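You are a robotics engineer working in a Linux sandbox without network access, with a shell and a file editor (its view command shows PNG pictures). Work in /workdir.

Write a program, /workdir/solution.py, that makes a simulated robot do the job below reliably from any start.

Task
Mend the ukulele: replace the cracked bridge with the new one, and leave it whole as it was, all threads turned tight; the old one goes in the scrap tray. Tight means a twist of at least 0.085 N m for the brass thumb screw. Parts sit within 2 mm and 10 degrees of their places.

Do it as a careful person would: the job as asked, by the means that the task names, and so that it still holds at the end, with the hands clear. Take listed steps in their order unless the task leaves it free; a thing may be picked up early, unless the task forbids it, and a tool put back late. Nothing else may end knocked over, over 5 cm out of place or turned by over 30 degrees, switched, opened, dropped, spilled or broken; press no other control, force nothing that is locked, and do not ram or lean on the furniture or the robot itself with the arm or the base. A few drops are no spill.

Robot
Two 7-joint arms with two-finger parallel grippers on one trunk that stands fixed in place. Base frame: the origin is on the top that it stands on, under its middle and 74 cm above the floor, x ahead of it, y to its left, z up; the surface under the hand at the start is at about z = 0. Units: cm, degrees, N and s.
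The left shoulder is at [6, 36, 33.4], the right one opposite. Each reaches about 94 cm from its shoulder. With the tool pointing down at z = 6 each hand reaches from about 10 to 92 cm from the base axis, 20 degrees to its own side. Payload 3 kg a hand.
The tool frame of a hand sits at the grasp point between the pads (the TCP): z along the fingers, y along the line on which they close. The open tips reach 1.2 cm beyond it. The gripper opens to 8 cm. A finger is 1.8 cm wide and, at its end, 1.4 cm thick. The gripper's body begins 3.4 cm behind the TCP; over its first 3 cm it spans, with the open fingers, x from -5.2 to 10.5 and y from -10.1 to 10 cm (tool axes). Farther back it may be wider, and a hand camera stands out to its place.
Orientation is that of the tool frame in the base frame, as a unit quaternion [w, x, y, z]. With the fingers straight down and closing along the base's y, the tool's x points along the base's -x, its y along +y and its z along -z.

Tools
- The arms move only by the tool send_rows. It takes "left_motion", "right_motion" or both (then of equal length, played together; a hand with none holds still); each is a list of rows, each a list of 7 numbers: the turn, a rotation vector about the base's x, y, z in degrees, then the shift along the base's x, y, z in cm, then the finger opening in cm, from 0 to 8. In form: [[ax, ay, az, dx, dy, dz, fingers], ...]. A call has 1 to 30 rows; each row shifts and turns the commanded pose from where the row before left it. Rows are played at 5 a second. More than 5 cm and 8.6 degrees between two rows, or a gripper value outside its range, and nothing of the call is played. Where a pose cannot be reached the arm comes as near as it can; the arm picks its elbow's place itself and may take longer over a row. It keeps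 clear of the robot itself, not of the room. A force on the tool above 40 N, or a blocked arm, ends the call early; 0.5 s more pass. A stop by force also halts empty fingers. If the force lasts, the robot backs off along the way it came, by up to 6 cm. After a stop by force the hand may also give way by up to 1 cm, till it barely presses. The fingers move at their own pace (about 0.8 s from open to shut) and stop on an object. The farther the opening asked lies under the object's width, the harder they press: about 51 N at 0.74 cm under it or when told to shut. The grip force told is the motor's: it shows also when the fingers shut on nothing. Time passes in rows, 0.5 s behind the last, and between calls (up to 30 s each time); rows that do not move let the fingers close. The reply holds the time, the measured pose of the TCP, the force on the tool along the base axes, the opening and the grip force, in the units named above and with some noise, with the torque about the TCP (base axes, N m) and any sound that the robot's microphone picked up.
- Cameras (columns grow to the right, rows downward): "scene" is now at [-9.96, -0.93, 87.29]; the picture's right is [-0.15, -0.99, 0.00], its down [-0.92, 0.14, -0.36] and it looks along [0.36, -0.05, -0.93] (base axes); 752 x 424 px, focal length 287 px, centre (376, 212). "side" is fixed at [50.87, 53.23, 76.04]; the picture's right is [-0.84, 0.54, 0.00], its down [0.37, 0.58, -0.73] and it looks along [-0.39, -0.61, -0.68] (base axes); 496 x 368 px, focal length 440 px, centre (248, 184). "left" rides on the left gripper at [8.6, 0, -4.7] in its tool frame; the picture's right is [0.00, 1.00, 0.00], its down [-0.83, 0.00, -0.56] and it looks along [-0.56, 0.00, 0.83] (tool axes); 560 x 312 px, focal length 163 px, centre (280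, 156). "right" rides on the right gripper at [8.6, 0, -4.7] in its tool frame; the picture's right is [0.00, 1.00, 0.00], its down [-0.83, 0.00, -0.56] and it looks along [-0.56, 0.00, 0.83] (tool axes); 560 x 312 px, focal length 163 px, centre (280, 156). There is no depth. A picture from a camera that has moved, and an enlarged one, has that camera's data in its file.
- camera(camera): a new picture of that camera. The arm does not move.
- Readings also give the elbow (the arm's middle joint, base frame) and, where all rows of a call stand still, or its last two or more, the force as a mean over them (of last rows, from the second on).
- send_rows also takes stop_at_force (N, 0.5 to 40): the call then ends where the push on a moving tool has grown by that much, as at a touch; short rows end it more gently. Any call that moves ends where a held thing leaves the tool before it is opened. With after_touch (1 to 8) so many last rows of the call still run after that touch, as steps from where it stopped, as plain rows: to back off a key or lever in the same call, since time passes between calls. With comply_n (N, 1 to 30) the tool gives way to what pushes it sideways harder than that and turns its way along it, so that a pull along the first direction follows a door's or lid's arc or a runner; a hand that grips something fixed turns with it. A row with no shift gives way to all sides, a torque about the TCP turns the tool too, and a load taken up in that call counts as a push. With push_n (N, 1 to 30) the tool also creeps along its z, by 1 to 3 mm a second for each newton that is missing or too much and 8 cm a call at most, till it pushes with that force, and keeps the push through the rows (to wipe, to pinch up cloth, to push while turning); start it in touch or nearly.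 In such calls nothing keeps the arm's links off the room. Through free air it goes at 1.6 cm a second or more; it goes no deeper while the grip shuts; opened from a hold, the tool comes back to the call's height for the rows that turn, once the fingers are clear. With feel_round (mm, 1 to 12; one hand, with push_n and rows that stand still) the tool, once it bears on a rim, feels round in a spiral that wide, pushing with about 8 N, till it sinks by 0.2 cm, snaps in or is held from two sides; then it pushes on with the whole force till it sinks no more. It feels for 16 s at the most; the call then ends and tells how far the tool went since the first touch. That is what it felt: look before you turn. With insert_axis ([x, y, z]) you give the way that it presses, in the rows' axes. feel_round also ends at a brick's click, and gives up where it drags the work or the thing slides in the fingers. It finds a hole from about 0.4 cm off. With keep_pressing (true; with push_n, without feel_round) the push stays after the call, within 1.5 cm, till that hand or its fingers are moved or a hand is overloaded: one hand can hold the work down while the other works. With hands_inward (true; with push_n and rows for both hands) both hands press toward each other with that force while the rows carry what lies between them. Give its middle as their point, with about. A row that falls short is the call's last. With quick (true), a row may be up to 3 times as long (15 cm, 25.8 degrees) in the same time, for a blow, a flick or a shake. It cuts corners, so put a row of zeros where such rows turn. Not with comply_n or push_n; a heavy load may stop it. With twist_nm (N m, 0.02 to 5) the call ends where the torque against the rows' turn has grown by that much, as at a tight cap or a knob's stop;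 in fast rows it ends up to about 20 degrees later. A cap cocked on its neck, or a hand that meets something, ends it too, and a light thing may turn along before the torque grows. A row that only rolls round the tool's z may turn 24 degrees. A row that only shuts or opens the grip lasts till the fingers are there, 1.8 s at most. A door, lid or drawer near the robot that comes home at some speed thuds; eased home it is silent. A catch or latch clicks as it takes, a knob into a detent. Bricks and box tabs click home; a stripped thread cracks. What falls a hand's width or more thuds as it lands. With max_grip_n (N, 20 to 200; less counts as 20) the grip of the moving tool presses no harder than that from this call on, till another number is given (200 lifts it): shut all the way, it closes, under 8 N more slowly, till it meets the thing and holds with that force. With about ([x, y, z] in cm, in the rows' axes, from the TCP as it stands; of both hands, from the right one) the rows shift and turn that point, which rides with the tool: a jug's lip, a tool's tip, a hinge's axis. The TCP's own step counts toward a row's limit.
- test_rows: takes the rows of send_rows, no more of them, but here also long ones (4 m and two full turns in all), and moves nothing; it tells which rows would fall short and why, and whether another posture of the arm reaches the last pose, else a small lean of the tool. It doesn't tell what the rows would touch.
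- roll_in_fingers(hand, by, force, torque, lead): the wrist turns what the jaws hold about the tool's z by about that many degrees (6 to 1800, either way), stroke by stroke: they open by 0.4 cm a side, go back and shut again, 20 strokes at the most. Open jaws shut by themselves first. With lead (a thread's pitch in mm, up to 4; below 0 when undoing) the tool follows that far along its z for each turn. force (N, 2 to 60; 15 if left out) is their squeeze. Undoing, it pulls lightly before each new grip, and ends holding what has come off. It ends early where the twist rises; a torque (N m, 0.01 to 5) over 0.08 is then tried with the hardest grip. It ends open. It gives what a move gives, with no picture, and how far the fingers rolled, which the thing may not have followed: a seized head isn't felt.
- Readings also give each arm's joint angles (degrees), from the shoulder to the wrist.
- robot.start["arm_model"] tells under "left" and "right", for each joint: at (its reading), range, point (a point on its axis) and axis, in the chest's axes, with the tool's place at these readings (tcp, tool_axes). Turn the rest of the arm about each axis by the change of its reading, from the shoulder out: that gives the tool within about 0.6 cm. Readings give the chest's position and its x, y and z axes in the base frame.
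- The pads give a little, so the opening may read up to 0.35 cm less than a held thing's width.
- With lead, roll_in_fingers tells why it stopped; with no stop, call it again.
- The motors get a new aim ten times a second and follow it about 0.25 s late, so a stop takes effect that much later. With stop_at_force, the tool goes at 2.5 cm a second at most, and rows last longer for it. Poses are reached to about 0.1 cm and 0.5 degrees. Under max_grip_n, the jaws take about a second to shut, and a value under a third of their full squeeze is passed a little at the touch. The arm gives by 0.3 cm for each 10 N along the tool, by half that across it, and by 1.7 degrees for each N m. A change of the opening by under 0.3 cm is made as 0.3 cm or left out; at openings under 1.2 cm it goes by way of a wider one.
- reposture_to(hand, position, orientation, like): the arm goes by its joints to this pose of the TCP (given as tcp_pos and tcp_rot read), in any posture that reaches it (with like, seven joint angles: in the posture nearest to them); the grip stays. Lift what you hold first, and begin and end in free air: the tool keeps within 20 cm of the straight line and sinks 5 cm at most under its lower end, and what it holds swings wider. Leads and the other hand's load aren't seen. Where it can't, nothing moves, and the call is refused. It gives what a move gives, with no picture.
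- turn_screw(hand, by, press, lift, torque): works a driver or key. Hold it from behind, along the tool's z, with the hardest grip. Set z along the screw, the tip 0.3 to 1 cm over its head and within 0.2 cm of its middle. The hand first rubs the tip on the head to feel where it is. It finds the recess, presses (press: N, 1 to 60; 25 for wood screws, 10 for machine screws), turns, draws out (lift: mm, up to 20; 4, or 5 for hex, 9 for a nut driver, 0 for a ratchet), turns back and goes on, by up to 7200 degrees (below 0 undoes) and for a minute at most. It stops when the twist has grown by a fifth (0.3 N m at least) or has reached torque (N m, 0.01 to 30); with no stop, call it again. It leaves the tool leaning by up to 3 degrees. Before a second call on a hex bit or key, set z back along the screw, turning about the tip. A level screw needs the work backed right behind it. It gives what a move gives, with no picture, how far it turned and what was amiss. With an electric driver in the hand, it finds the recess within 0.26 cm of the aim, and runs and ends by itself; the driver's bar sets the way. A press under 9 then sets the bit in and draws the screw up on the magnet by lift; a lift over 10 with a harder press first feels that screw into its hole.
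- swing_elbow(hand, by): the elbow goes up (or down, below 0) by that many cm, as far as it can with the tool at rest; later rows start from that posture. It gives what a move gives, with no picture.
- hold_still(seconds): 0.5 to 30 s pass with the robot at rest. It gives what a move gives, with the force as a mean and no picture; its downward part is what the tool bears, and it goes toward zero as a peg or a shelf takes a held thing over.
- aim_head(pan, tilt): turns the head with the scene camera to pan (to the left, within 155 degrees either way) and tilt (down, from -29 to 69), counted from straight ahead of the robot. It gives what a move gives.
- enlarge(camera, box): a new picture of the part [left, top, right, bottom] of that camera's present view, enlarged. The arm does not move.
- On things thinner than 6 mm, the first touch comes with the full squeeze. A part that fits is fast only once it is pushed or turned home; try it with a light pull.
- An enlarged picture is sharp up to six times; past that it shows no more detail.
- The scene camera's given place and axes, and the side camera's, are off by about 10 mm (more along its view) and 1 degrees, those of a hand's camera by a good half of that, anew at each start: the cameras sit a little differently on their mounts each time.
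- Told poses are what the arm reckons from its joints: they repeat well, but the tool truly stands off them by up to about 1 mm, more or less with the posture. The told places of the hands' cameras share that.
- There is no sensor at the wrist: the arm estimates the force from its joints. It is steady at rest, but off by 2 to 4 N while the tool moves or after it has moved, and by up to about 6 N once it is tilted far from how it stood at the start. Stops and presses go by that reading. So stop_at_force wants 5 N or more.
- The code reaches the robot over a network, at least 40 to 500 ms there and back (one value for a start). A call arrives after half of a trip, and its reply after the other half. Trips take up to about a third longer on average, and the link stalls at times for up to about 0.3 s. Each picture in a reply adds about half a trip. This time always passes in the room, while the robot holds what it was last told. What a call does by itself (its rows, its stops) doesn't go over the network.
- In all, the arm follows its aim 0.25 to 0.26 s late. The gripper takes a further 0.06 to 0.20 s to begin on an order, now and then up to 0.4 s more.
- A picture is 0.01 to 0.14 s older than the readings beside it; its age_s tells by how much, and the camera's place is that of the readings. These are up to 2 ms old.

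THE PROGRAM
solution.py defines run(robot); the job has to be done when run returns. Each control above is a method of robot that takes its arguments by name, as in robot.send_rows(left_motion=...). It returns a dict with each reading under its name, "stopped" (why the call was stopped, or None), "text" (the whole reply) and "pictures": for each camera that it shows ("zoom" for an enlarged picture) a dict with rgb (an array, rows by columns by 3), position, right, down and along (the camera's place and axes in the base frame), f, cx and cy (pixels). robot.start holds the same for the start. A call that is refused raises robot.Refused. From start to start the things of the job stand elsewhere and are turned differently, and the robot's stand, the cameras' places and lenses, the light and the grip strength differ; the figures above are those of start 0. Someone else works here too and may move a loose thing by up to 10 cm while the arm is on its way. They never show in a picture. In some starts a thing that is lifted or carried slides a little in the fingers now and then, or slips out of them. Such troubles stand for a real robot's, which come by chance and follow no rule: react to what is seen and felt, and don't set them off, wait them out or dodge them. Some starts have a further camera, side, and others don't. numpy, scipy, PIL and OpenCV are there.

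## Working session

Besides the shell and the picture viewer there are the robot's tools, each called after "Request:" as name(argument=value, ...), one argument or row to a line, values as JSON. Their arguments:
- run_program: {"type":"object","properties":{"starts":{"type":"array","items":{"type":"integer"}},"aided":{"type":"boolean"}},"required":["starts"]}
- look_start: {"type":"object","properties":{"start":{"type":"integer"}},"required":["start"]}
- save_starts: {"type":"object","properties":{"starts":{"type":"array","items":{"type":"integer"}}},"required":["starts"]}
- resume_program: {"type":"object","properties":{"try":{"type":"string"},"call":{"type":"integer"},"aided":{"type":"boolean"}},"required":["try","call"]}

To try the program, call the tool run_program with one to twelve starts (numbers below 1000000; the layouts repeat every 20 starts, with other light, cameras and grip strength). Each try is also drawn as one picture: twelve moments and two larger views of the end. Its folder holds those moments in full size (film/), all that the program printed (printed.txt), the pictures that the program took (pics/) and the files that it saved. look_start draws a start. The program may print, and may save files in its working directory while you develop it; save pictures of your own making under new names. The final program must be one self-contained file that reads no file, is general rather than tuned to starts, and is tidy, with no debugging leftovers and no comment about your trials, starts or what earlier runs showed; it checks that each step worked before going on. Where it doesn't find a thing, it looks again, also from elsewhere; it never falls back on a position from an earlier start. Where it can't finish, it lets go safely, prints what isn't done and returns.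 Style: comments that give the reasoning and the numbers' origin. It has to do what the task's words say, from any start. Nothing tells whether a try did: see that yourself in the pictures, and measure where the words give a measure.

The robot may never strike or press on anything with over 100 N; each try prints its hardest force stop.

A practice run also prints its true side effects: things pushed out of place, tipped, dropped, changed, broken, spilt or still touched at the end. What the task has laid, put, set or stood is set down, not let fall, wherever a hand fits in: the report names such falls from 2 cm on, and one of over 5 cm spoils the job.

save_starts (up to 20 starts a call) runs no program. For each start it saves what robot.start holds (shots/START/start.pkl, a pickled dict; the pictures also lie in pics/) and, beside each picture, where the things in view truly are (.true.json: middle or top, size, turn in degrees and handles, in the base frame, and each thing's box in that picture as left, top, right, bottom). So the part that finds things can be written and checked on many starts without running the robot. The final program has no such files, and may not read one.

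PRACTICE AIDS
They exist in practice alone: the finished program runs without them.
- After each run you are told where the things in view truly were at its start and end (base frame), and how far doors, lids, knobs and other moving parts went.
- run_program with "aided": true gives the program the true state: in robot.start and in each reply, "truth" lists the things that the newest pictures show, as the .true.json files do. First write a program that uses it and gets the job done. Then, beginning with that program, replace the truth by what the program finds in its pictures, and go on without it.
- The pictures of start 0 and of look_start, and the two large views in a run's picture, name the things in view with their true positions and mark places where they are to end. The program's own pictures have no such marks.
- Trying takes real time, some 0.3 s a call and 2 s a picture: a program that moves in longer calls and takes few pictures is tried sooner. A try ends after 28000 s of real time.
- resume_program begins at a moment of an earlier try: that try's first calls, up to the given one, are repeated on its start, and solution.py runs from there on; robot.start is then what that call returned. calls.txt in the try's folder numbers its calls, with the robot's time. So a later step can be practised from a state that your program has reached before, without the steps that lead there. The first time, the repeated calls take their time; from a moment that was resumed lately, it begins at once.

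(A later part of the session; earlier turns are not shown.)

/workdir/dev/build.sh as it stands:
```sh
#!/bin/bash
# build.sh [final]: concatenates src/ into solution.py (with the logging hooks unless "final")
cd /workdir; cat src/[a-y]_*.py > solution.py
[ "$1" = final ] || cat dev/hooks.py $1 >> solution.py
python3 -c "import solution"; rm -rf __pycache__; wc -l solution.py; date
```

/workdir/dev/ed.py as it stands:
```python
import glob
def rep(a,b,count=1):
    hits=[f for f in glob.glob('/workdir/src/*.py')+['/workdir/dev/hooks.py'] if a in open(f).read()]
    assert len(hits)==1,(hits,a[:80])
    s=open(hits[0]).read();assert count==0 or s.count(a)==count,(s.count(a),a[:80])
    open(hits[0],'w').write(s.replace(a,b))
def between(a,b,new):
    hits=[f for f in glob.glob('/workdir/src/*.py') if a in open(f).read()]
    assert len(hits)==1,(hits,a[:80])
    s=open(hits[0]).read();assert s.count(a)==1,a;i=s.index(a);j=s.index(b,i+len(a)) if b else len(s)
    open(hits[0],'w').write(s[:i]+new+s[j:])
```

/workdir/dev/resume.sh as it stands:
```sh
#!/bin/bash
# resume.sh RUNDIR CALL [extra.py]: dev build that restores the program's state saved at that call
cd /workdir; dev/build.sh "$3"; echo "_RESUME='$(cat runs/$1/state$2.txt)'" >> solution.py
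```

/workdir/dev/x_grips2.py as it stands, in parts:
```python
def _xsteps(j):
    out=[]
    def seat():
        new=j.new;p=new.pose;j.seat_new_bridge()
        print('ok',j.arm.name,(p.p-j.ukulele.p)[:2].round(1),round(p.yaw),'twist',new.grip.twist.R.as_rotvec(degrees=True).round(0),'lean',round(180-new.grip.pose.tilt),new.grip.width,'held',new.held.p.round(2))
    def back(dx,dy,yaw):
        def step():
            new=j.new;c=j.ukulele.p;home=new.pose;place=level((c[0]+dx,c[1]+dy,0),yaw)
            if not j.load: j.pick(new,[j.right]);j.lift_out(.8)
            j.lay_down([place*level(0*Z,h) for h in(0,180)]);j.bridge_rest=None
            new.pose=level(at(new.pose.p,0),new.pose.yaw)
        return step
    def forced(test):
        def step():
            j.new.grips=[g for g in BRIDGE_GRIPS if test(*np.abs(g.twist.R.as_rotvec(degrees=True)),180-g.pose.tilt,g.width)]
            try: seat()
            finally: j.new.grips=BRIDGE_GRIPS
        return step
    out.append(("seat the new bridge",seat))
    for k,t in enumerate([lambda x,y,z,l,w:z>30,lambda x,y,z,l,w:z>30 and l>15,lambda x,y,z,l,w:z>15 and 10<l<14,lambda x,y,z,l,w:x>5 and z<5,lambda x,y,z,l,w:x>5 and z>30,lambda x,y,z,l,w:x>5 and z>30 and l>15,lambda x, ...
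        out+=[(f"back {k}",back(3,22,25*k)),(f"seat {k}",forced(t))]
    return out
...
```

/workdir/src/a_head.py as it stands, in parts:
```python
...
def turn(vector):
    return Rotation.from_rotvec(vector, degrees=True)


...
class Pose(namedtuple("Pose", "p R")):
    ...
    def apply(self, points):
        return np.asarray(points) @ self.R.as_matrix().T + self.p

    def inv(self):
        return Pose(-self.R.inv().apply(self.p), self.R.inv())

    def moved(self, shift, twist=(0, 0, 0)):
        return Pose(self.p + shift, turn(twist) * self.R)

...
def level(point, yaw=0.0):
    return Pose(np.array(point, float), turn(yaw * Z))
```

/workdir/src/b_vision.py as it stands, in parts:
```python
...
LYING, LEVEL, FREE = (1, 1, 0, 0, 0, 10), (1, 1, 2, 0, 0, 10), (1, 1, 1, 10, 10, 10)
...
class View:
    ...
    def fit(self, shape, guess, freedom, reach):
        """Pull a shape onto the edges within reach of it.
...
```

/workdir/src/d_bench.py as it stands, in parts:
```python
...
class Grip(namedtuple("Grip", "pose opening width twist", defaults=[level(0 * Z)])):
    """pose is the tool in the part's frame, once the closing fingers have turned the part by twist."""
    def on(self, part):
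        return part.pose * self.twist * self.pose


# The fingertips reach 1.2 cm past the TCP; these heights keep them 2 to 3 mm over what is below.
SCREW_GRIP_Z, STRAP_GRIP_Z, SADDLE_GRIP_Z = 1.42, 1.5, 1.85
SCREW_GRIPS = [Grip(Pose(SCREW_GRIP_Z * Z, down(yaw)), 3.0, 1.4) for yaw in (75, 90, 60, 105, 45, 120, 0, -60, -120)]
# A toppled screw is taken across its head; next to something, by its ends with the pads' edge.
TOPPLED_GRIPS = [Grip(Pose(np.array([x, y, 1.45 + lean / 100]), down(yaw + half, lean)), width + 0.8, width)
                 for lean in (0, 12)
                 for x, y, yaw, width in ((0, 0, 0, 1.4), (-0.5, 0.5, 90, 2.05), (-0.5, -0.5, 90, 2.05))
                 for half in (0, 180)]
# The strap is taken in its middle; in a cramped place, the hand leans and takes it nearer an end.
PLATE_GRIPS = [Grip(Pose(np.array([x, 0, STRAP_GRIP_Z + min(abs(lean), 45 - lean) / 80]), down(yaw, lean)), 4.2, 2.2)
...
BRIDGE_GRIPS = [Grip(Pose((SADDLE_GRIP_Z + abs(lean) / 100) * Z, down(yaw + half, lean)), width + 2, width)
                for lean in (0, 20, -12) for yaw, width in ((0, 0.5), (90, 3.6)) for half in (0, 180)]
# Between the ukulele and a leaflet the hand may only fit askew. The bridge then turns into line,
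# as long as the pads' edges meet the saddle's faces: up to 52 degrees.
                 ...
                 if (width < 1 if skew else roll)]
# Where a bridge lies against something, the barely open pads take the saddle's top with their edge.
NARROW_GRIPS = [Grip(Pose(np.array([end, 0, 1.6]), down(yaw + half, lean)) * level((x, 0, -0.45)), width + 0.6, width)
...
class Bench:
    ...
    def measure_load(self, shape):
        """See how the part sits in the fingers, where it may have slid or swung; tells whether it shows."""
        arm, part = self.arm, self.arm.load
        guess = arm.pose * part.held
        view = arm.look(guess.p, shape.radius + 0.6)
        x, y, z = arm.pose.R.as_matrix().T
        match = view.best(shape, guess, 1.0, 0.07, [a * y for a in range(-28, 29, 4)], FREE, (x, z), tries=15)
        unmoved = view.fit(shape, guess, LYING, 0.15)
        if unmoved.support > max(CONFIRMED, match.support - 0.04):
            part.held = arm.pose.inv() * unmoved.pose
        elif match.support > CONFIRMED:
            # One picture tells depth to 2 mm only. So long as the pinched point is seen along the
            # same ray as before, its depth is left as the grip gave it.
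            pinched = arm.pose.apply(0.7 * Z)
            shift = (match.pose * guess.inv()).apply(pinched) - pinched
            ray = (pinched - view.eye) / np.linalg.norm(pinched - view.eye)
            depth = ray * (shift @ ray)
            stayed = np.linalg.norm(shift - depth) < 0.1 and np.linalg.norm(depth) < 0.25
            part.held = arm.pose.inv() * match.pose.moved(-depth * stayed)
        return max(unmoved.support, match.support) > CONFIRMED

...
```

View /workdir/pics/t.png

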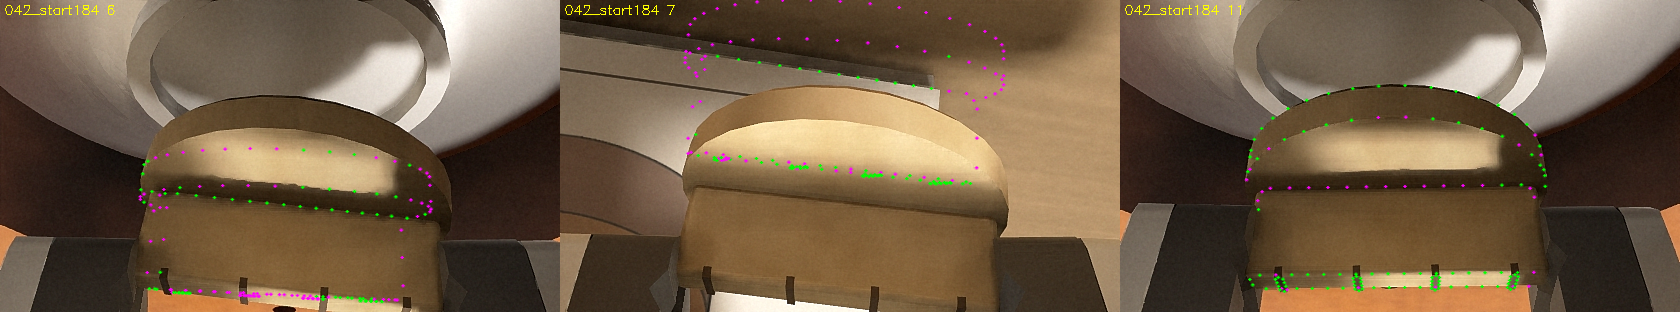

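```bash
cd /workdir/dev && python3 - <<'E'
from ed import *
rep('''        return part.pose * self.twist * self.pose
''','''        return part.pose * self.twist * self.pose

    def askew(self, skew, roll):
        """This grip with the hand turned about the vertical and rolled toward one finger, which is raised to match.

        What is thinner than the pads are wide turns into line with them; what is thicker stays as it lies.
        """
        pinch = level(self.pose.apply(0.7 * Z))
        twist = pinch * Pose(0 * Z, turn(skew * Z) * turn(roll * self.pose.R.apply(Y))) * pinch.inv()
        pose, opening = self.pose.moved(abs(roll) / 40 * Z), self.width + 1.3 + abs(skew) / 25
        return Grip(pose, opening, self.width, twist) if self.width < 1 else Grip(twist * pose, opening, self.width)
''')
between('''# Between the ukulele and a leaflet the hand''','''# Where a bridge lies against''','''# Between the ukulele and a leaflet the hand may only fit askew. From 52 degrees on, the pads would miss the faces.
BRIDGE_GRIPS += [grip.askew(skew, roll) for roll in (0, 10, -10) for skew in (0, 20, -20, 40, -40)
                 for grip in BRIDGE_GRIPS if (grip.width < 1 if skew else roll)]
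''')
rep('''        unmoved = view.fit(shape, guess, LYING, 0.15)
''','''        unmoved = view.fit(shape, guess, LYING, 0.15)
        if (match.pose.R * guess.R.inv()).apply(y) @ y < 0.97:      # a pinched part can only swing about y
            match = unmoved
''')
E
sed -i 's/for k,t in enumerate(\[lambda x,y,z,l,w:z>30,lambda x,y,z,l,w:z>30 and l>15,lambda x,y,z,l,w:z>15 and 10<l<14,/for k,t in enumerate([/; s/lambda x,y,z,l,w:y>5 and w>1 and l>15/lambda x,y,z,l,w:w>1 and l>21,lambda x,y,z,l,w:w>1 and 9<l<11,lambda x,y,z,l,w:x>5 and z>15 and 10<l<14/; s/back(3,22,25\*k)/back(2,23,6*k)/' x_grips2.py; cd ..; dev/resume.sh 040_start184 196 dev/x_grips2.py; awk 'length>120' src/*.py
```

```text
1703 solution.py
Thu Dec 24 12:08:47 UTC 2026
```

Request:
resume_program(
  try="040_start184",
  call=196,
)

```text
start 184: the program ran to its end; ended at 713 s after 91 calls; force stops 0; side effects: none; picture: runs/043_start184/film.png
truly, at the start (base frame, cm): new bridge middle [33.8, 16.3, 0.8], turned -15.0 degrees; cover plate middle [32.0, -2.0, 6.6], turned -90.0 degrees; brass thumb screw middle [32.0, 5.3, 6.2], turned -90.0 degrees; brass thumb screw middle [32.0, -9.3, 6.2], turned -90.0 degrees; cracked bridge middle [32.0, -2.0, 5.8], turned -90.0 degrees; scrap tray top [24.0, -25.5, 0.4], turned 90.0 degrees; resonator leaflet middle [53.8, -2.1, 13.3], turned -88.0 degrees; polish bottle middle [37.5, -53.5, 4.1], turned -90.0 degrees; resonator ukulele middle [32.0, -17.7, 3.9], turned -90.0 degrees; scrap tray middle [24.0, -25.5, 1.1], turned -90.0 degrees
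truly, at the end (base frame, cm): new bridge middle [39.6, 15.1, 0.8], turned -12.0 degrees; cover plate middle [16.0, 17.4, 1.1], turned -155.0 degrees; cracked bridge middle [22.9, -25.4, 1.2], turned -59.0 degrees; scrap tray top [24.0, -25.5, 0.4], turned 90.0 degrees
Could not seat the new bridge: no hand can get at the new bridge
Could not seat the new bridge: no hand can get at the new bridge
Could not seat the new bridge: no hand can get at the new bridge
Could not seat the new bridge: no hand can get at the new bridge
Not done: seat the new bridge; back 0; seat 0; back 1; seat 1; back 2; seat 2; back 3; seat 3; back 4; seat 4; back 5; seat 5
```

```bash
cd /workdir && grep -n "class Grip" -A60 src/*.py | head -150; cat dev/resume.sh dev/build.sh dev/x_grips2.py
```

```text
src/d_bench.py:3:class Grip(namedtuple("Grip", "pose opening width twist", defaults=[level(0 * Z)])):
src/d_bench.py-4-    """pose is the tool in the part's frame, once the closing fingers have turned the part by twist."""
src/d_bench.py-5-
src/d_bench.py-6-    def on(self, part):
src/d_bench.py-7-        return part.pose * self.twist * self.pose
src/d_bench.py-8-
src/d_bench.py-9-    def askew(self, skew, roll):
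src/d_bench.py-10-        """This grip with the hand turned about the vertical and rolled toward one finger, which is raised to match.
src/d_bench.py-11-
src/d_bench.py-12-        What is thinner than the pads are wide turns into line with them; what is thicker stays as it lies.
src/d_bench.py-13-        """
src/d_bench.py-14-        pinch = level(self.pose.apply(0.7 * Z))
src/d_bench.py-15-        twist = pinch * Pose(0 * Z, turn(skew * Z) * turn(roll * self.pose.R.apply(Y))) * pinch.inv()
src/d_bench.py-16-        pose, opening = self.pose.moved(abs(roll) / 40 * Z), self.width + 1.3 + abs(skew) / 25
src/d_bench.py-17-        return Grip(pose, opening, self.width, twist) if self.width < 1 else Grip(twist * pose, opening, self.width)
src/d_bench.py-18-
src/d_bench.py-19-
src/d_bench.py-20-# The fingertips reach 1.2 cm past the TCP; these heights keep them 2 to 3 mm over what is below.
src/d_bench.py-21-SCREW_GRIP_Z, STRAP_GRIP_Z, SADDLE_GRIP_Z = 1.42, 1.5, 1.85
src/d_bench.py-22-SCREW_GRIPS = [Grip(Pose(SCREW_GRIP_Z * Z, down(yaw)), 3.0, 1.4) for yaw in (75, 90, 60, 105, 45, 120, 0, -60, -120)]
src/d_bench.py-23-# A toppled screw is taken across its head; next to something, by its ends with the pads' edge.
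src/d_bench.py-24-TOPPLED_GRIPS = [Grip(Pose(np.array([x, y, 1.45 + lean / 100]), down(yaw + half, lean)), width + 0.8, width)
src/d_bench.py-25-                 for lean in (0, 12)
src/d_bench.py-26-                 for x, y, yaw, width in ((0, 0, 0, 1.4), (-0.5, 0.5, 90, 2.05), (-0.5, -0.5, 90, 2.05))
src/d_bench.py-27-                 for half in (0, 180)]
src/d_bench.py-28-# The strap is taken in its middle; in a cramped place, the hand leans and takes it nearer an end.
src/d_bench.py-29-PLATE_GRIPS = [Grip(Pose(np.array([x, 0, STRAP_GRIP_Z + min(abs(lean), 45 - lean) / 80]), down(yaw, lean)), 4.2, 2.2)
src/d_bench.py-30-               for x in (0, 2.2, -2.2) for lean in (0, 15, -15, 30, 45) for yaw in (0, 180)]
src/d_bench.py-31-# The saddle is taken by its faces if there is room for the hand, else by its ends.
src/d_bench.py-32-BRIDGE_GRIPS = [Grip(Pose((SADDLE_GRIP_Z + abs(lean) / 100) * Z, down(yaw + half, lean)), width + 2, width)
src/d_bench.py-33-                for lean in (0, 20, -12) for yaw, width in ((0, 0.5), (90, 3.6)) for half in (0, 180)]
src/d_bench.py-34-# Between the ukulele and a leaflet the hand may only fit askew. From 52 degrees on, the pads would miss the faces.
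src/d_bench.py-35-BRIDGE_GRIPS += [grip.askew(skew, roll) for roll in (0, 10, -10) for skew in (0, 20, -20, 40, -40)
src/d_bench.py-36-                 for grip in BRIDGE_GRIPS if (grip.width < 1 if skew else roll)]
src/d_bench.py-37-# Where a bridge lies against something, the barely open pads take the saddle's top with their edge.
src/d_bench.py-38-NARROW_GRIPS = [Grip(Pose(np.array([end, 0, 1.6]), down(yaw + half, lean)) * level((x, 0, -0.45)), width + 0.6, width)
src/d_bench.py-39-                for end, yaw, width in [(x, 0, 0.5) for x in (0, 1.3, -1.3)] + [(0, a, 3.6) for a in (90, 78, 102)]
src/d_bench.py-40-                for x in (0, 0.8, -0.8) for lean in (0, 15, -15, 30, -30) for half in (0, 180)]
src/d_bench.py-41-
src/d_bench.py-42-
src/d_bench.py-43-# Colour tests. They get a colour divided by that of the bench next to it, which takes out light, shade and cast.
src/d_bench.py-44-def is_pale_wood(c):
src/d_bench.py-45-    return c[1] > 1.1 and 0.7 < c[2] / c[0] < 1.35
src/d_bench.py-46-
src/d_bench.py-47-
src/d_bench.py-48-def is_dark(c):
src/d_bench.py-49-    return c[1] < 0.8
src/d_bench.py-50-
src/d_bench.py-51-
src/d_bench.py-52-def is_red(c):
src/d_bench.py-53-    return c[0] > 1.35 * c[1] and c[2] > c[1]
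src/d_bench.py-54-
src/d_bench.py-55-
src/d_bench.py-56-def is_grey(c):
src/d_bench.py-57-    return c[2] > 1.1 * c[0]
src/d_bench.py-58-
src/d_bench.py-59-
src/d_bench.py-60-def is_white(c):
src/d_bench.py-61-    return is_grey(c) and c[2] > 1.4
src/d_bench.py-62-
src/d_bench.py-63-
#!/bin/bash
# resume.sh RUNDIR CALL [extra.py]: dev build that restores the program's state saved at that call
cd /workdir; dev/build.sh "$3"; echo "_RESUME='$(cat runs/$1/state$2.txt)'" >> solution.py
#!/bin/bash
# build.sh [final]: concatenates src/ into solution.py (with the logging hooks unless "final")
cd /workdir; cat src/[a-y]_*.py > solution.py
[ "$1" = final ] || cat dev/hooks.py $1 >> solution.py
python3 -c "import solution"; rm -rf __pycache__; wc -l solution.py; date


def _xsteps(j):
    out=[]
    def seat():
        new=j.new;p=new.pose;j.seat_new_bridge()
        print('ok',j.arm.name,(p.p-j.ukulele.p)[:2].round(1),round(p.yaw),'twist',new.grip.twist.R.as_rotvec(degrees=True).round(0),'lean',round(180-new.grip.pose.tilt),new.grip.width,'held',new.held.p.round(2))
    def back(dx,dy,yaw):
        def step():
            new=j.new;c=j.ukulele.p;home=new.pose;place=level((c[0]+dx,c[1]+dy,0),yaw)
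            if not j.load: j.pick(new,[j.right]);j.lift_out(.8)
            j.lay_down([place*level(0*Z,h) for h in(0,180)]);j.bridge_rest=None
            new.pose=level(at(new.pose.p,0),new.pose.yaw)
        return step
    def forced(test):
        def step():
            j.new.grips=[g for g in BRIDGE_GRIPS if test(*np.abs(g.twist.R.as_rotvec(degrees=True)),180-g.pose.tilt,g.width)]
            try: seat()
            finally: j.new.grips=BRIDGE_GRIPS
        return step
    out.append(("seat the new bridge",seat))
    for k,t in enumerate([lambda x,y,z,l,w:x>5 and z<5,lambda x,y,z,l,w:x>5 and z>30,lambda x,y,z,l,w:x>5 and z>30 and l>15,lambda x,y,z,l,w:w>1 and l>21,lambda x,y,z,l,w:w>1 and 9<l<11,lambda x,y,z,l,w:x>5 and z>15 and 10<l<14]):
        out+=[(f"back {k}",back(2,23,6*k)),(f"seat {k}",forced(t))]
    return out
Job.steps=_xsteps
```

```bash
cd /workdir && wc -l src/* && cat src/e_job.py
```

```text
   82 src/a_head.py
  296 src/b_vision.py
  223 src/c_arm.py
  477 src/d_bench.py
  500 src/e_job.py
 1578 total
# ---------------------------------------------------------------------------------------- the job

THREAD = 0.52           # a screw stands this far above its seat when it is off its thread
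LEAD = 0.08 / 360       # cm per degree
TIGHT = 0.085           # N m
HARDEST = 200           # as a limit on the grip, this lifts the limit
ROLL = 23.9             # a row that only rolls may turn 24 degrees
STROKE_OPENING = 2.0    # frees the 1.4 cm head, and the fingers still pass the fretboard's end
# Where to try next if a screw lands on the rim of its hole, which has about 0.6 mm of play.
NUDGES = [np.array([x, y, 0]) for x, y in ((0, 0), (0, 0), (0.07, 0), (-0.07, 0), (0, 0.07), (0, -0.07))]


class Job(Bench):
    rests = ()          # where the cover plate can be laid down
    bridge_rest = None  # where the new bridge lay

    def steps(self):
        return [("park the arms", self.clear_the_view),
                ("find the ukulele", self.get_bearings),
                ("find the loose things", lambda: self.survey(self.stand, self.tray, self.new)),
                ("find the screws", self.find_screws),
                ("measure the screw stand", self.measure_stand),
                ("undo the tail screw", lambda: self.undo_screw(1)),
                ("put the tail screw in the stand", lambda: self.stow_screw(1)),
                ("undo the neck screw", lambda: self.undo_screw(-1)),
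                ("put the neck screw in the stand", lambda: self.stow_screw(-1)),
                ("take off the cover plate", self.take_off_plate),
                ("put the cracked bridge in the scrap tray", self.scrap_old_bridge),
                ("seat the new bridge", self.seat_new_bridge),
                ("put the cover plate on", self.put_on_plate),
                # Both screws are started before either is tight, so that the plate can still settle.
                ("put the neck screw in", lambda: self.fetch_screw(-1)),
                ("start the neck screw", lambda: self.start_screw(-1)),
                ("put the tail screw in", lambda: self.fetch_screw(1)),
                ("start the tail screw", lambda: self.start_screw(1)),
                ("tighten the tail screw", lambda: self.tighten(1)),
                ("tighten the neck screw", lambda: self.tighten(-1))]

    def attempt(self, name, step):
        """Every step begins by looking at how things stand, so one that goes wrong is simply redone."""
        for _ in range(4):
            try:
                if self.arm and not self.load and self.arm.width < 1.6:     # still shut, maybe on a screw
                    self.arm.open(STROKE_OPENING)
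                step()
                return True
            except (Failed, self.robot.Refused) as trouble:
                print(f"Could not {name}: {trouble}")
        return False

    def stand_back(self):
        """Put whatever is still held back where it was taken from, and park."""
        if self.load:
            places = [self.load.pose or self.stray.pose] + [rest.at_height(self.load.foot) for rest in self.rests]
            self.lay_down(places)
        self.use(None)

    def clear_the_view(self):
        for arm in (self.left, self.right):
            arm.opening = 3.0
            # The hands begin over the leaflets and near the wall; reposturing swings wide and may sink.
            arm.move(arm.pose.at_height(max(38, arm.pose.p[2])), Pose(np.array([36, 26 * arm.side, 48]), down(0)))
        for arm in (self.left, self.right):
            arm.take_posture(PARKED)

    def get_bearings(self):
        view, seen = self.find_ukulele()
        self.calibrate(self.left)
        self.head_error[:3] += (self.ukulele.p - seen.p) @ view.axes

    # ---- screws

    def ear(self, side):
        return self.ukulele * level((0, side * EAR, 0), 90 - 90 * side)

    def find_screws(self):
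        self.calibrate(self.right)
        for side, screw in self.screws.items():
            screw.pose = level(self.ear(side).p)

    def measure_stand(self):
        self.over_hole(self.stand_hole(1), 7)
        seen = self.see(STAND, self.stand.pose, 1.4, 5) or self.see(STAND, self.stand.pose, 11, 90)
        if not seen:
            raise Failed("the screw stand is not in sight")
        self.stand.pose = seen

    def screw_tool(self, side, z, swing=0.0):
        """The hand on a screw; at no swing its fingers close across the ukulele."""
        return Pose(at(self.screws[side].pose.p, z), down(self.ukulele.yaw + 90 + swing))

    def screw_height(self, side):
        """Measure a screw in its ear; tells how far its head is above the plate."""
        screw = self.screws[side]
        self.arm.move(self.arm.pose.at_height(10), self.screw_tool(side, 10, -70))
        seen = self.see(HEAD, screw.pose, 0.8, freedom=LEVEL)
        if not seen or gap(seen.p, self.ear(side).p) > 0.8:
            raise Failed("a thumb screw is not in its ear")
        screw.pose = level(seen.p)
        return seen.p[2] - PLATE_Z

    def go_to_screw(self, side):
        self.use(self.right)
        self.approach([self.screw_tool(side, 10, -70)], 0, openings=[STROKE_OPENING])

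    def spin(self, side, height, degrees, rows=6, force=25):
        """Turn a screw in strokes of so many rows, anticlockwise if degrees is above 0.

        Long strokes swing the fingers over the fretboard (6.65 high), so they grip higher up.
        """
        arm, roll = self.arm, np.sign(degrees) * ROLL
        stroke = ([[0] * 7] + [[0, 0, roll, 0, 0, 0, 0]] * rows
                  + [[0] * 6 + [STROKE_OPENING]] + [[0, 0, -roll, 0, 0, 0, STROKE_OPENING]] * rows)
        for done in np.arange(0, degrees, 2 * rows * roll):
            z = PLATE_Z + np.clip(height + done * LEAD, 0, THREAD) + SCREW_GRIP_Z
            start = self.screw_tool(side, max(z, 7.98) if rows > 4 else z, -rows * roll / 2)
            if done == 0:
                arm.move(start.moved(1.2 * Z))
                if arm.feel(start, step=0.3, force=8) > 0.3:
                    raise Failed("the fingers do not get down round a thumb screw")
            elif abs(arm.pose.p[2] - start.p[2]) > 0.08:
                arm.move(start)
            if arm.send(2 * stroke, max_grip_n=force):
                raise Failed("the hand met something while turning a thumb screw")

    def undo_screw(self, side):
        self.go_to_screw(side)
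        height = self.screw_height(side)
        self.spin(side, height, 180, rows=4, force=HARDEST)
        self.spin(side, height + 0.04, max(0, THREAD - 0.04 - height) / LEAD + 360)
        if self.screw_height(side) < THREAD - 0.1:
            raise Failed("a thumb screw does not come undone")

    def take_screw(self, side):
        """Get a loose screw into the right hand. One that has slipped may stand in either of its holes."""
        screw = self.screws[side]
        for hole in (screw.pose, self.ear(side).moved(THREAD * Z), self.stand_hole(side)):
            if hole and not self.load:
                screw.pose = level(hole.p)
                if screw.lost_at:
                    self.straighten(screw)
                self.hover_over(screw, [self.right])
                if self.see(HEAD, screw.pose, 0.8):
                    self.pick(screw, [self.right])
                    self.lift_out(1.4)
        if self.load is not screw:
            screw.pose = None
            self.take_stray()
            self.right_screw(screw)

    def straighten(self, screw):
        """A screw that has dropped into a hole may be stuck askew. The fingers close in on it from two
        directions and rise as they do, along the arc of its head, until it is upright and sinks.
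        """
        arm = self.right
        self.hover_over(screw, [arm])
        view = arm.look(screw.pose.p, 2.5)
        if any(view.best(HEAD, screw.pose.moved(dz * Z), 0.7, 0.1, TILTS, FREE).support > SEEN for dz in (0.2, 0.7)):
            for yaw in (135, 45):       # both miss the other screw in the stand
                goal = Pose(screw.pose.p + SCREW_GRIP_Z * Z, down(self.ukulele.yaw + yaw))
                self.approach([goal], 2.5, screw, [4.0])
                if arm.feel(goal) < 0.25:
                    arm.send([[0, 0, 0, 0, 0, 0.2, width] for width in np.linspace(3.6, 1.6, 6)], stop_at_force=10)
                    arm.open(4.0)
                arm.move(goal.moved(2.5 * Z))

    def take_stray(self):
        """Get a toppled screw into an upright grip across its head, by way of an open place if need be."""
        stray, upright = self.stray, TOPPLED_GRIPS[:2]
        for _ in range(3):
            if not self.load:
                stray.pose = self.find_stray()
                self.pick(stray, [self.right, self.left])
            if self.arm is self.right and any(stray.grip is grip for grip in upright):
                return
            things = self.obstacles()
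            places = [level(spot, yaw) for spot in self.stand.pose.apply(grid((6, 9, -6, 12), (4, 1, -3), 0))
                      if all(thing.distance(spot[None]) > 1 for thing in things) for yaw in range(0, 360, 30)]
            self.lay_down([place for place in places for grip in upright if self.right.strain(place * grip.pose) < 90
                           and self.has_room(place * grip.pose, 3.5, things)] + [stray.pose])
        raise Failed("a fallen thumb screw cannot be stood up")

    def find_stray(self):
        """Find a toppled screw: the head camera shows what is brass, the hand's whether that is it."""
        things, others = self.obstacles(), [screw.pose.p for screw in self.screws.values() if screw.pose]

        def on_ground(point, doubt):
            return abs(clearance(point[None], things)) < doubt and gap(point, self.ear(1).p) < 25

        for _, view in self.overviews():
            spots = [[view.lift(pixel, z + 0.7) - 0.7 * Z for z in (0, BOARD_Z, STAND_Z, DECK_Z, PLATE_Z)]
                     for pixel in view.brass_spots() if all(gap(view.lift(pixel, p[2] + 0.7), p) > 1.2 for p in others)]
            for spot in islice(filter(None, ([p for p in spot if on_ground(p, 0.8)] for spot in spots)), 3):
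                self.use(self.right)
                for swing in (0, 110, -110):
                    self.go_over(spot[0], (13, 18), swing)
                    found = [self.right.look(p, 3.5).best(TOPPLED, level(p), 1.5, 0.1, yaws(180, 10), LYING)
                             for p in spot]
                    match = max(found, key=lambda m: m.support * on_ground(m.pose.p, 0.3))
                    if match.support < 0.3 or not on_ground(match.pose.p, 0.3):
                        break
                    if match.support > SEEN:
                        return match.pose
        raise Failed("a fallen thumb screw is not in sight")

    def right_screw(self, screw):
        """Stand a screw up in a slack grip: its tip stays against the stand's side while the head swings over it.

        A lean of the hand gives the first 25 degrees, where the tip would only be pushed back.
        """
        arm, stray = self.arm, self.stray
        pinch = stray.held.apply(0.7 * Z)
        walls = [self.stand.pose * level((x, y, STAND_Z - 0.5), yaw)
                 for x, y, yaw in ((1.6, 0, 0), (-1.6, 0, 180), (0, 3.5, 90), (0, -3.5, -90))]

        def tool(wall, lean, angle, away=0.0):
            hand, swing = turn(-lean * Y) * stray.grip.pose.R, turn(-angle * Y)
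            head = swing.apply((SHANK + 0.5) * X) + (0.2 * np.sin(np.radians(angle)) + away) * X
            return wall * Pose(head - hand.apply(pinch), hand)

        walls.sort(key=lambda wall: arm.strain(tool(wall, 0, 0)))
        wall = walls[self.approach([tool(wall, 25, 25, 0.4) for wall in walls], 2, self.stand)]
        for lean, first, last in ((25, 25, 90), (0, 65, 105)):      # past upright, as the pads let it slide by 4 mm
            arm.feel(tool(wall, lean, first, 0.4), step=0.4, force=10)
            arc = [tool(wall, lean, angle) for angle in range(first, last + 1, 5)]
            arm.send(arm.rows([arm.pose, *arc]), stop_at_force=25)
            arm.move(tool(wall, lean, 90, 1.2))
        screw.grip = SCREW_GRIPS[0]
        screw.held = Pose(pinch + 0.5 * Z, screw.grip.pose.R.inv())
        arm.load = screw
        arm.shut(screw.force)

    def stow_screw(self, side):
        screw = self.screws[side]
        if self.load is screw:      # it has missed the hole before
            self.measure_stand()
        self.take_screw(side)
        self.over_hole(self.stand_hole(side))
        self.insert_screw(HOLE, self.stand_hole(side), 0)
        self.let_go()
        seen = self.see(HEAD, level(at(screw.pose.p, STAND_Z)))
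        if not seen:
            raise Failed("a thumb screw does not stand in the stand")
        screw.pose = level(seen.p)

    def lift_out(self, height):
        """Draw the load out of its seat, gently, so that it cannot take the ukulele along."""
        if self.arm.feel(self.arm.pose.moved(height * Z), step=0.25, force=10) < -0.4:
            name = self.load.name
            self.let_go()
            raise Failed(f"the {name} does not come out")

    def stand_hole(self, side):
        """The first screw goes into the far hole, so that the second is not carried past it."""
        holes = sorted((self.stand.pose.apply((0, y, STAND_Z)) for y in (STAND_HOLE, -STAND_HOLE)),
                       key=lambda hole: gap(hole, self.ukulele.p))
        return level(holes[side > 0])

    def over_hole(self, hole, height=SHANK + 1.2):
        self.approach([Pose(hole.p + SCREW_GRIP_Z * Z, down(yaw)) for yaw in (90, 75, 105, 60, 120, 45)], height)

    def insert_screw(self, shape, hole, proud):
        """Put the held screw into a hole, until its head is proud cm above it."""
        arm, screw = self.arm, self.arm.load
        for nudge in NUDGES:
            arm.move(Pose(hole.p + (SHANK + 0.8 + SCREW_GRIP_Z) * Z, arm.pose.R), step=1.0)
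            self.measure_load(SCREW)
            view = arm.look(hole.p, shape.radius + 0.5)
            hole = self.see(shape, hole, 0.5, view=view)
            if not hole:
                raise Failed("the hole for a thumb screw is not in sight")
            offset = thread_offset(view, hole.p) if shape is EAR_HOLE else 0 * Z
            place = level(hole.p + offset + nudge + proud * Z, (arm.pose * screw.held).yaw)
            self.line_up(place.moved(-0.6 * offset), SHANK - proud + 0.2)
            left = self.set_down(place.moved(-0.6 * offset))
            if left > 0.2:      # the tip stands in the ear, on the wood: it draws the plate over the thread
                arm.feel((place * screw.held.inv()).at_height(arm.pose.p[2]), step=0.05, force=10)
                left = self.set_down(place)
            if left < 0.2:
                return
        raise Failed("a thumb screw does not go into its hole")

    def fetch_screw(self, side):
        screw = self.screws[side]
        self.take_screw(side)
        self.over_hole(self.ear(side))
        self.insert_screw(EAR_HOLE, self.ear(side), THREAD)
        screw.pose = level((self.arm.pose * screw.held).p)
        self.arm.send([[0, 0, -ROLL, 0, 0, 0, 0]] * 3)
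        self.arm.open(STROKE_OPENING)

    def start_screw(self, side):
        self.spin(side, self.screw_height(side), -1400)
        if self.screw_height(side) > THREAD - 0.15:
            raise Failed("a thumb screw does not take its thread")

    def tighten(self, side):
        """Run the screw down, then turn it with the hardest grip: that slips at about 0.2 N m,
        which is well over what is asked and does the thread no harm.
        """
        self.go_to_screw(side)
        height = self.screw_height(side)
        self.spin(side, height, -max(height, 0.01) / LEAD)
        self.spin(side, 0, -380, rows=4, force=HARDEST)
        tight = any(self.bears_twist(side, swing) for swing in (15, 5, -5))
        if self.screw_height(side) > 0.1 or not tight:
            raise Failed("a thumb screw does not get tight")

    def bears_twist(self, side, swing):
        """Whether the twist passes TIGHT before the screw turns; 0.03 N m more for the reading's noise."""
        arm = self.arm
        start = self.screw_tool(side, PLATE_Z + SCREW_GRIP_Z, swing)
        arm.move(start)
        arm.shut(HARDEST)
        stopped = arm.send([[0, 0, -4, 0, 0, 0, 0]] * 4, twist_nm=TIGHT + 0.03)
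        turned = np.degrees((arm.pose.R * start.R.inv()).magnitude())
        arm.open(STROKE_OPENING)
        return bool(stopped) and turned < 4

    # ---- cover plate

    def resting_places(self):
        """Where the plate can lie: clear of all known things, and on bare bench near the screw stand.

        Other things show as edges of over 25 % contrast. A hard shadow does too, so a few cm of
        such edge only count against a place.
        """
        wide = self.survey(self.new, self.tray)
        view = self.head_view(zoom_box(wide, self.stand.pose.p, 28))
        bench = at(self.stand.pose.p, 0) + grid(*[np.arange(-32, 32, 0.25)] * 2, 0).reshape(256, 256, 3)
        a, b, total = np.moveaxis(sample(view.edges(1.0), view.project(bench)), -1, 0)
        edges = (np.hypot(a, b) > 0.93 * total) | ~view.shows(bench)
        footprint = cv2.getStructuringElement(cv2.MORPH_ELLIPSE, (61, 61))
        clutter = cv2.filter2D(edges / 8, -1, footprint)[::4, ::4]          # in cm: an edge is two cells wide
        spots = sorted(zip(bench[::4, ::4][clutter < 8], clutter[clutter < 8]),
                       key=lambda spot: gap(spot[0], self.stand.pose.p) + 2 * spot[1])
        things = self.obstacles(but=self.plate) + TRUNK + [Prism(self.new.pose, 0, 0, 4.5, 2)]
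        rim = np.vstack(PLATE_RIM + [ring(3, 0, n=8)])[:, :3] - PLATE_DEPTH * Z
        # A hand can lean only along the strap, so that had best point at the gap before the mast.
        places = [level(at(spot, PLATE_DEPTH), yaw) for yaw in (-65, -90, -115) for spot, _ in spots[:200]]
        places = [place for place in places if all(thing.distance(place.apply(rim)).min() > 0.8 for thing in things)]
        if not places:
            raise Failed("there is no room to lay the cover plate down")
        return places

    def take_off_plate(self):
        if not self.load:
            self.rests = self.rests or self.resting_places()
            self.pick(self.plate, [self.right])
            self.lift_out(1.2)
        self.rest_plate()

    def rest_plate(self):
        self.lay_down(self.rests)
        seen = self.see(PLATE, self.plate.pose.at_height(PLATE_DEPTH), 1.5, 10)
        if not seen:
            raise Failed("the cover plate does not lie on the bench")
        self.plate.pose = seen

    def measure_well(self, tool):
        """Measure the open ukulele from above, with the hand turned as it will work there."""
        self.approach([tool], 0)
        seen = self.see(WELL, self.ukulele, 0.8, 3) or self.see(WELL, self.ukulele, 4, 10)
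        if not seen:
            raise Failed("the ukulele's well is not in sight")
        self.ukulele = seen

    def lower_plate(self):
        """Bring the held plate into the well, the way round that it was; tells whether it went in."""
        plate, place = self.plate, self.ukulele
        if plate.grip.pose.p[0]:        # held near an end, it sags too much
            return False
        for _ in range(3):
            if self.approach([place * plate.held.inv()], 3.5, self.new, needed=False) is None:
                break
            if not (self.measure_load(PLATE) and self.can_place(place, but=self.new)):
                break
            self.line_up(place, 0.8)
            if self.settle(place):
                return True
        return False

    def put_on_plate(self):
        plate = self.plate
        for _ in range(3):
            if not self.load:
                self.pick(plate, [self.right, self.left])
            if self.lower_plate():
                break
            self.rest_plate()       # for a fresh grip
            self.measure_well(Pose(at(self.ukulele.p, 14), down(self.ukulele.yaw + 180)))
        else:
            raise Failed("the cover plate does not go into the well")
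        self.let_go()
        seen = self.see(PLATE, self.ukulele, 0.6, 3, FREE)
        if not seen or seen.tilt > 1.5 or seen.p[2] > PLATE_Z + 0.12:
            raise Failed("the cover plate does not sit in the well")
        plate.pose = self.ukulele = level(at(seen.p, PLATE_Z), seen.yaw)

    # ---- bridges

    def seat(self):
        return self.ukulele.at_height(SEAT_Z)

    def in_tray(self, pose):
        return in_box(self.tray.pose.inv().apply(pose.p), (-3.5, -4.5, -1), (3.5, 4.5, TRAY_RIM_Z - 0.5))

    def tray_goals(self):
        """Tool poses that stand the held bridge in the tray, the easiest first.

        The tray lies between the ukulele's neck and the other arm's column, so the hand may have to lean.
        """
        arm, held, tray = self.arm, self.old.held, self.tray.pose
        middle, goals = arm.middle_yaw(tray.p), []
        for tilt in [0 * Z] + [axis for angle in (7, 14, 19, 24, 30) for axis in ring(angle, 0, n=28)[:, :3]]:
            for swing in range(-130, 131, 10):
                rotation = turn(tilt) * down(middle + swing)
                slant = np.sin(np.radians(Pose(held.p, rotation * held.R).tilt))
                for spot in tray.apply(grid((-1, 0, 0.6, 1.2), (-2.1, 0, 2.1), TRAY_FLOOR_Z + 2 * slant)):
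                    goal = Pose(spot - rotation.apply(held.p), rotation)
                    cramped = max(0, 1.5 - arm.leeway(goal))
                    goals.append((np.linalg.norm(tilt) + 25 * cramped + abs(swing) / 8 + gap(spot, tray.p), goal))
        return [goal for _, goal in sorted(goals, key=lambda g: g[0])]

    def scrap_old_bridge(self):
        old = self.old
        if not old.pose:
            self.use(self.left)
            self.measure_well(Pose(at(self.ukulele.p, 14), down(self.ukulele.yaw + 180)))
            old.pose = self.seat()
        if not self.load and (old.lost_at or self.in_tray(old.pose)):
            self.find(old)
            if self.in_tray(old.pose):
                return
        if not self.load:
            self.pick(old, [self.left])
            self.lift_out(0.8)
        arm = self.arm
        for _ in range(4):
            goals = self.tray_goals()
            goal = goals[self.approach(goals, 10)]
            held = old.held
            self.measure_load(BRIDGE)
            seen = self.see(TRAY, self.tray.pose, 1.5, 6) or self.see(TRAY, self.tray.pose, 12, 90)
            if not seen:
                raise Failed("the scrap tray is not in sight")
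            before, self.tray.pose = self.tray.pose, seen
            if gap(before.p, seen.p) < 0.25 and np.linalg.norm(held.p - old.held.p) < 0.25:
                break
        arm.feel(goal.moved(1.2 * Z), step=0.5, force=9)
        left = arm.feel(goal.moved(-0.4 * Z))
        if left > 1.4:
            raise Failed("the hand does not get down into the scrap tray")
        self.let_go(10)
        seen = self.see(BRIDGE, level(at(old.pose.p, TRAY_FLOOR_Z), old.pose.yaw), 2, 30)
        if not (seen and self.in_tray(seen)):
            raise Failed("the cracked bridge does not stand in the scrap tray")
        old.pose = seen

    def lower_bridge(self):
        """Bring the held bridge into its ring, whichever way round suits the wrist; tells whether it went in."""
        arm, grip = self.arm, self.new.grip.pose
        half = min((level(0 * Z, yaw) for yaw in (0, 180)), key=lambda h: arm.strain(self.seat() * h * grip))
        for _ in range(3):
            self.measure_well((self.seat() * half * grip).moved(7 * Z))
            place = self.seat() * half
            arm.feel((place * grip).moved(1.9 * Z), step=0.5, force=10)
            self.measure_load(BRIDGE)
            if not self.can_place(place):
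                break
            self.line_up(place, 0.5)
            if self.settle(place):
                return True
        return False

    def seat_new_bridge(self):
        new = self.new
        if self.load:       # it has not gone in as it is held, so it gets a fresh grip
            self.lay_down([self.bridge_rest * level(0 * Z, yaw) for yaw in range(0, 360, 30)])
        self.pick(new, [self.right, self.left])
        self.bridge_rest = self.bridge_rest or new.pose
        if not self.lower_bridge():
            raise Failed("the new bridge does not go into its ring")
        self.let_go(7)
        view = self.arm.look(self.ukulele.p, WELL.radius + 0.6)
        self.ukulele = self.see(WELL, self.ukulele, 0.6, 2, view=view) or self.ukulele
        seen = self.see(BRIDGE, self.seat(), 0.6, 10)
        new.pose = seen or new.pose
        if not (seen and gap(seen.p, self.ukulele.p) < 0.15 and abs((self.ukulele.inv() * seen).yaw) < 6):
            raise Failed("the new bridge does not sit in its ring")


def run(robot):
    job = Job(robot)
    steps = job.steps()
    for number, (name, step) in enumerate(steps):
        if not job.attempt(name, step):
            print("Not done:", "; ".join(name for name, _ in steps[number:]))
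            break
    job.attempt("get the hands clear", job.stand_back)
```

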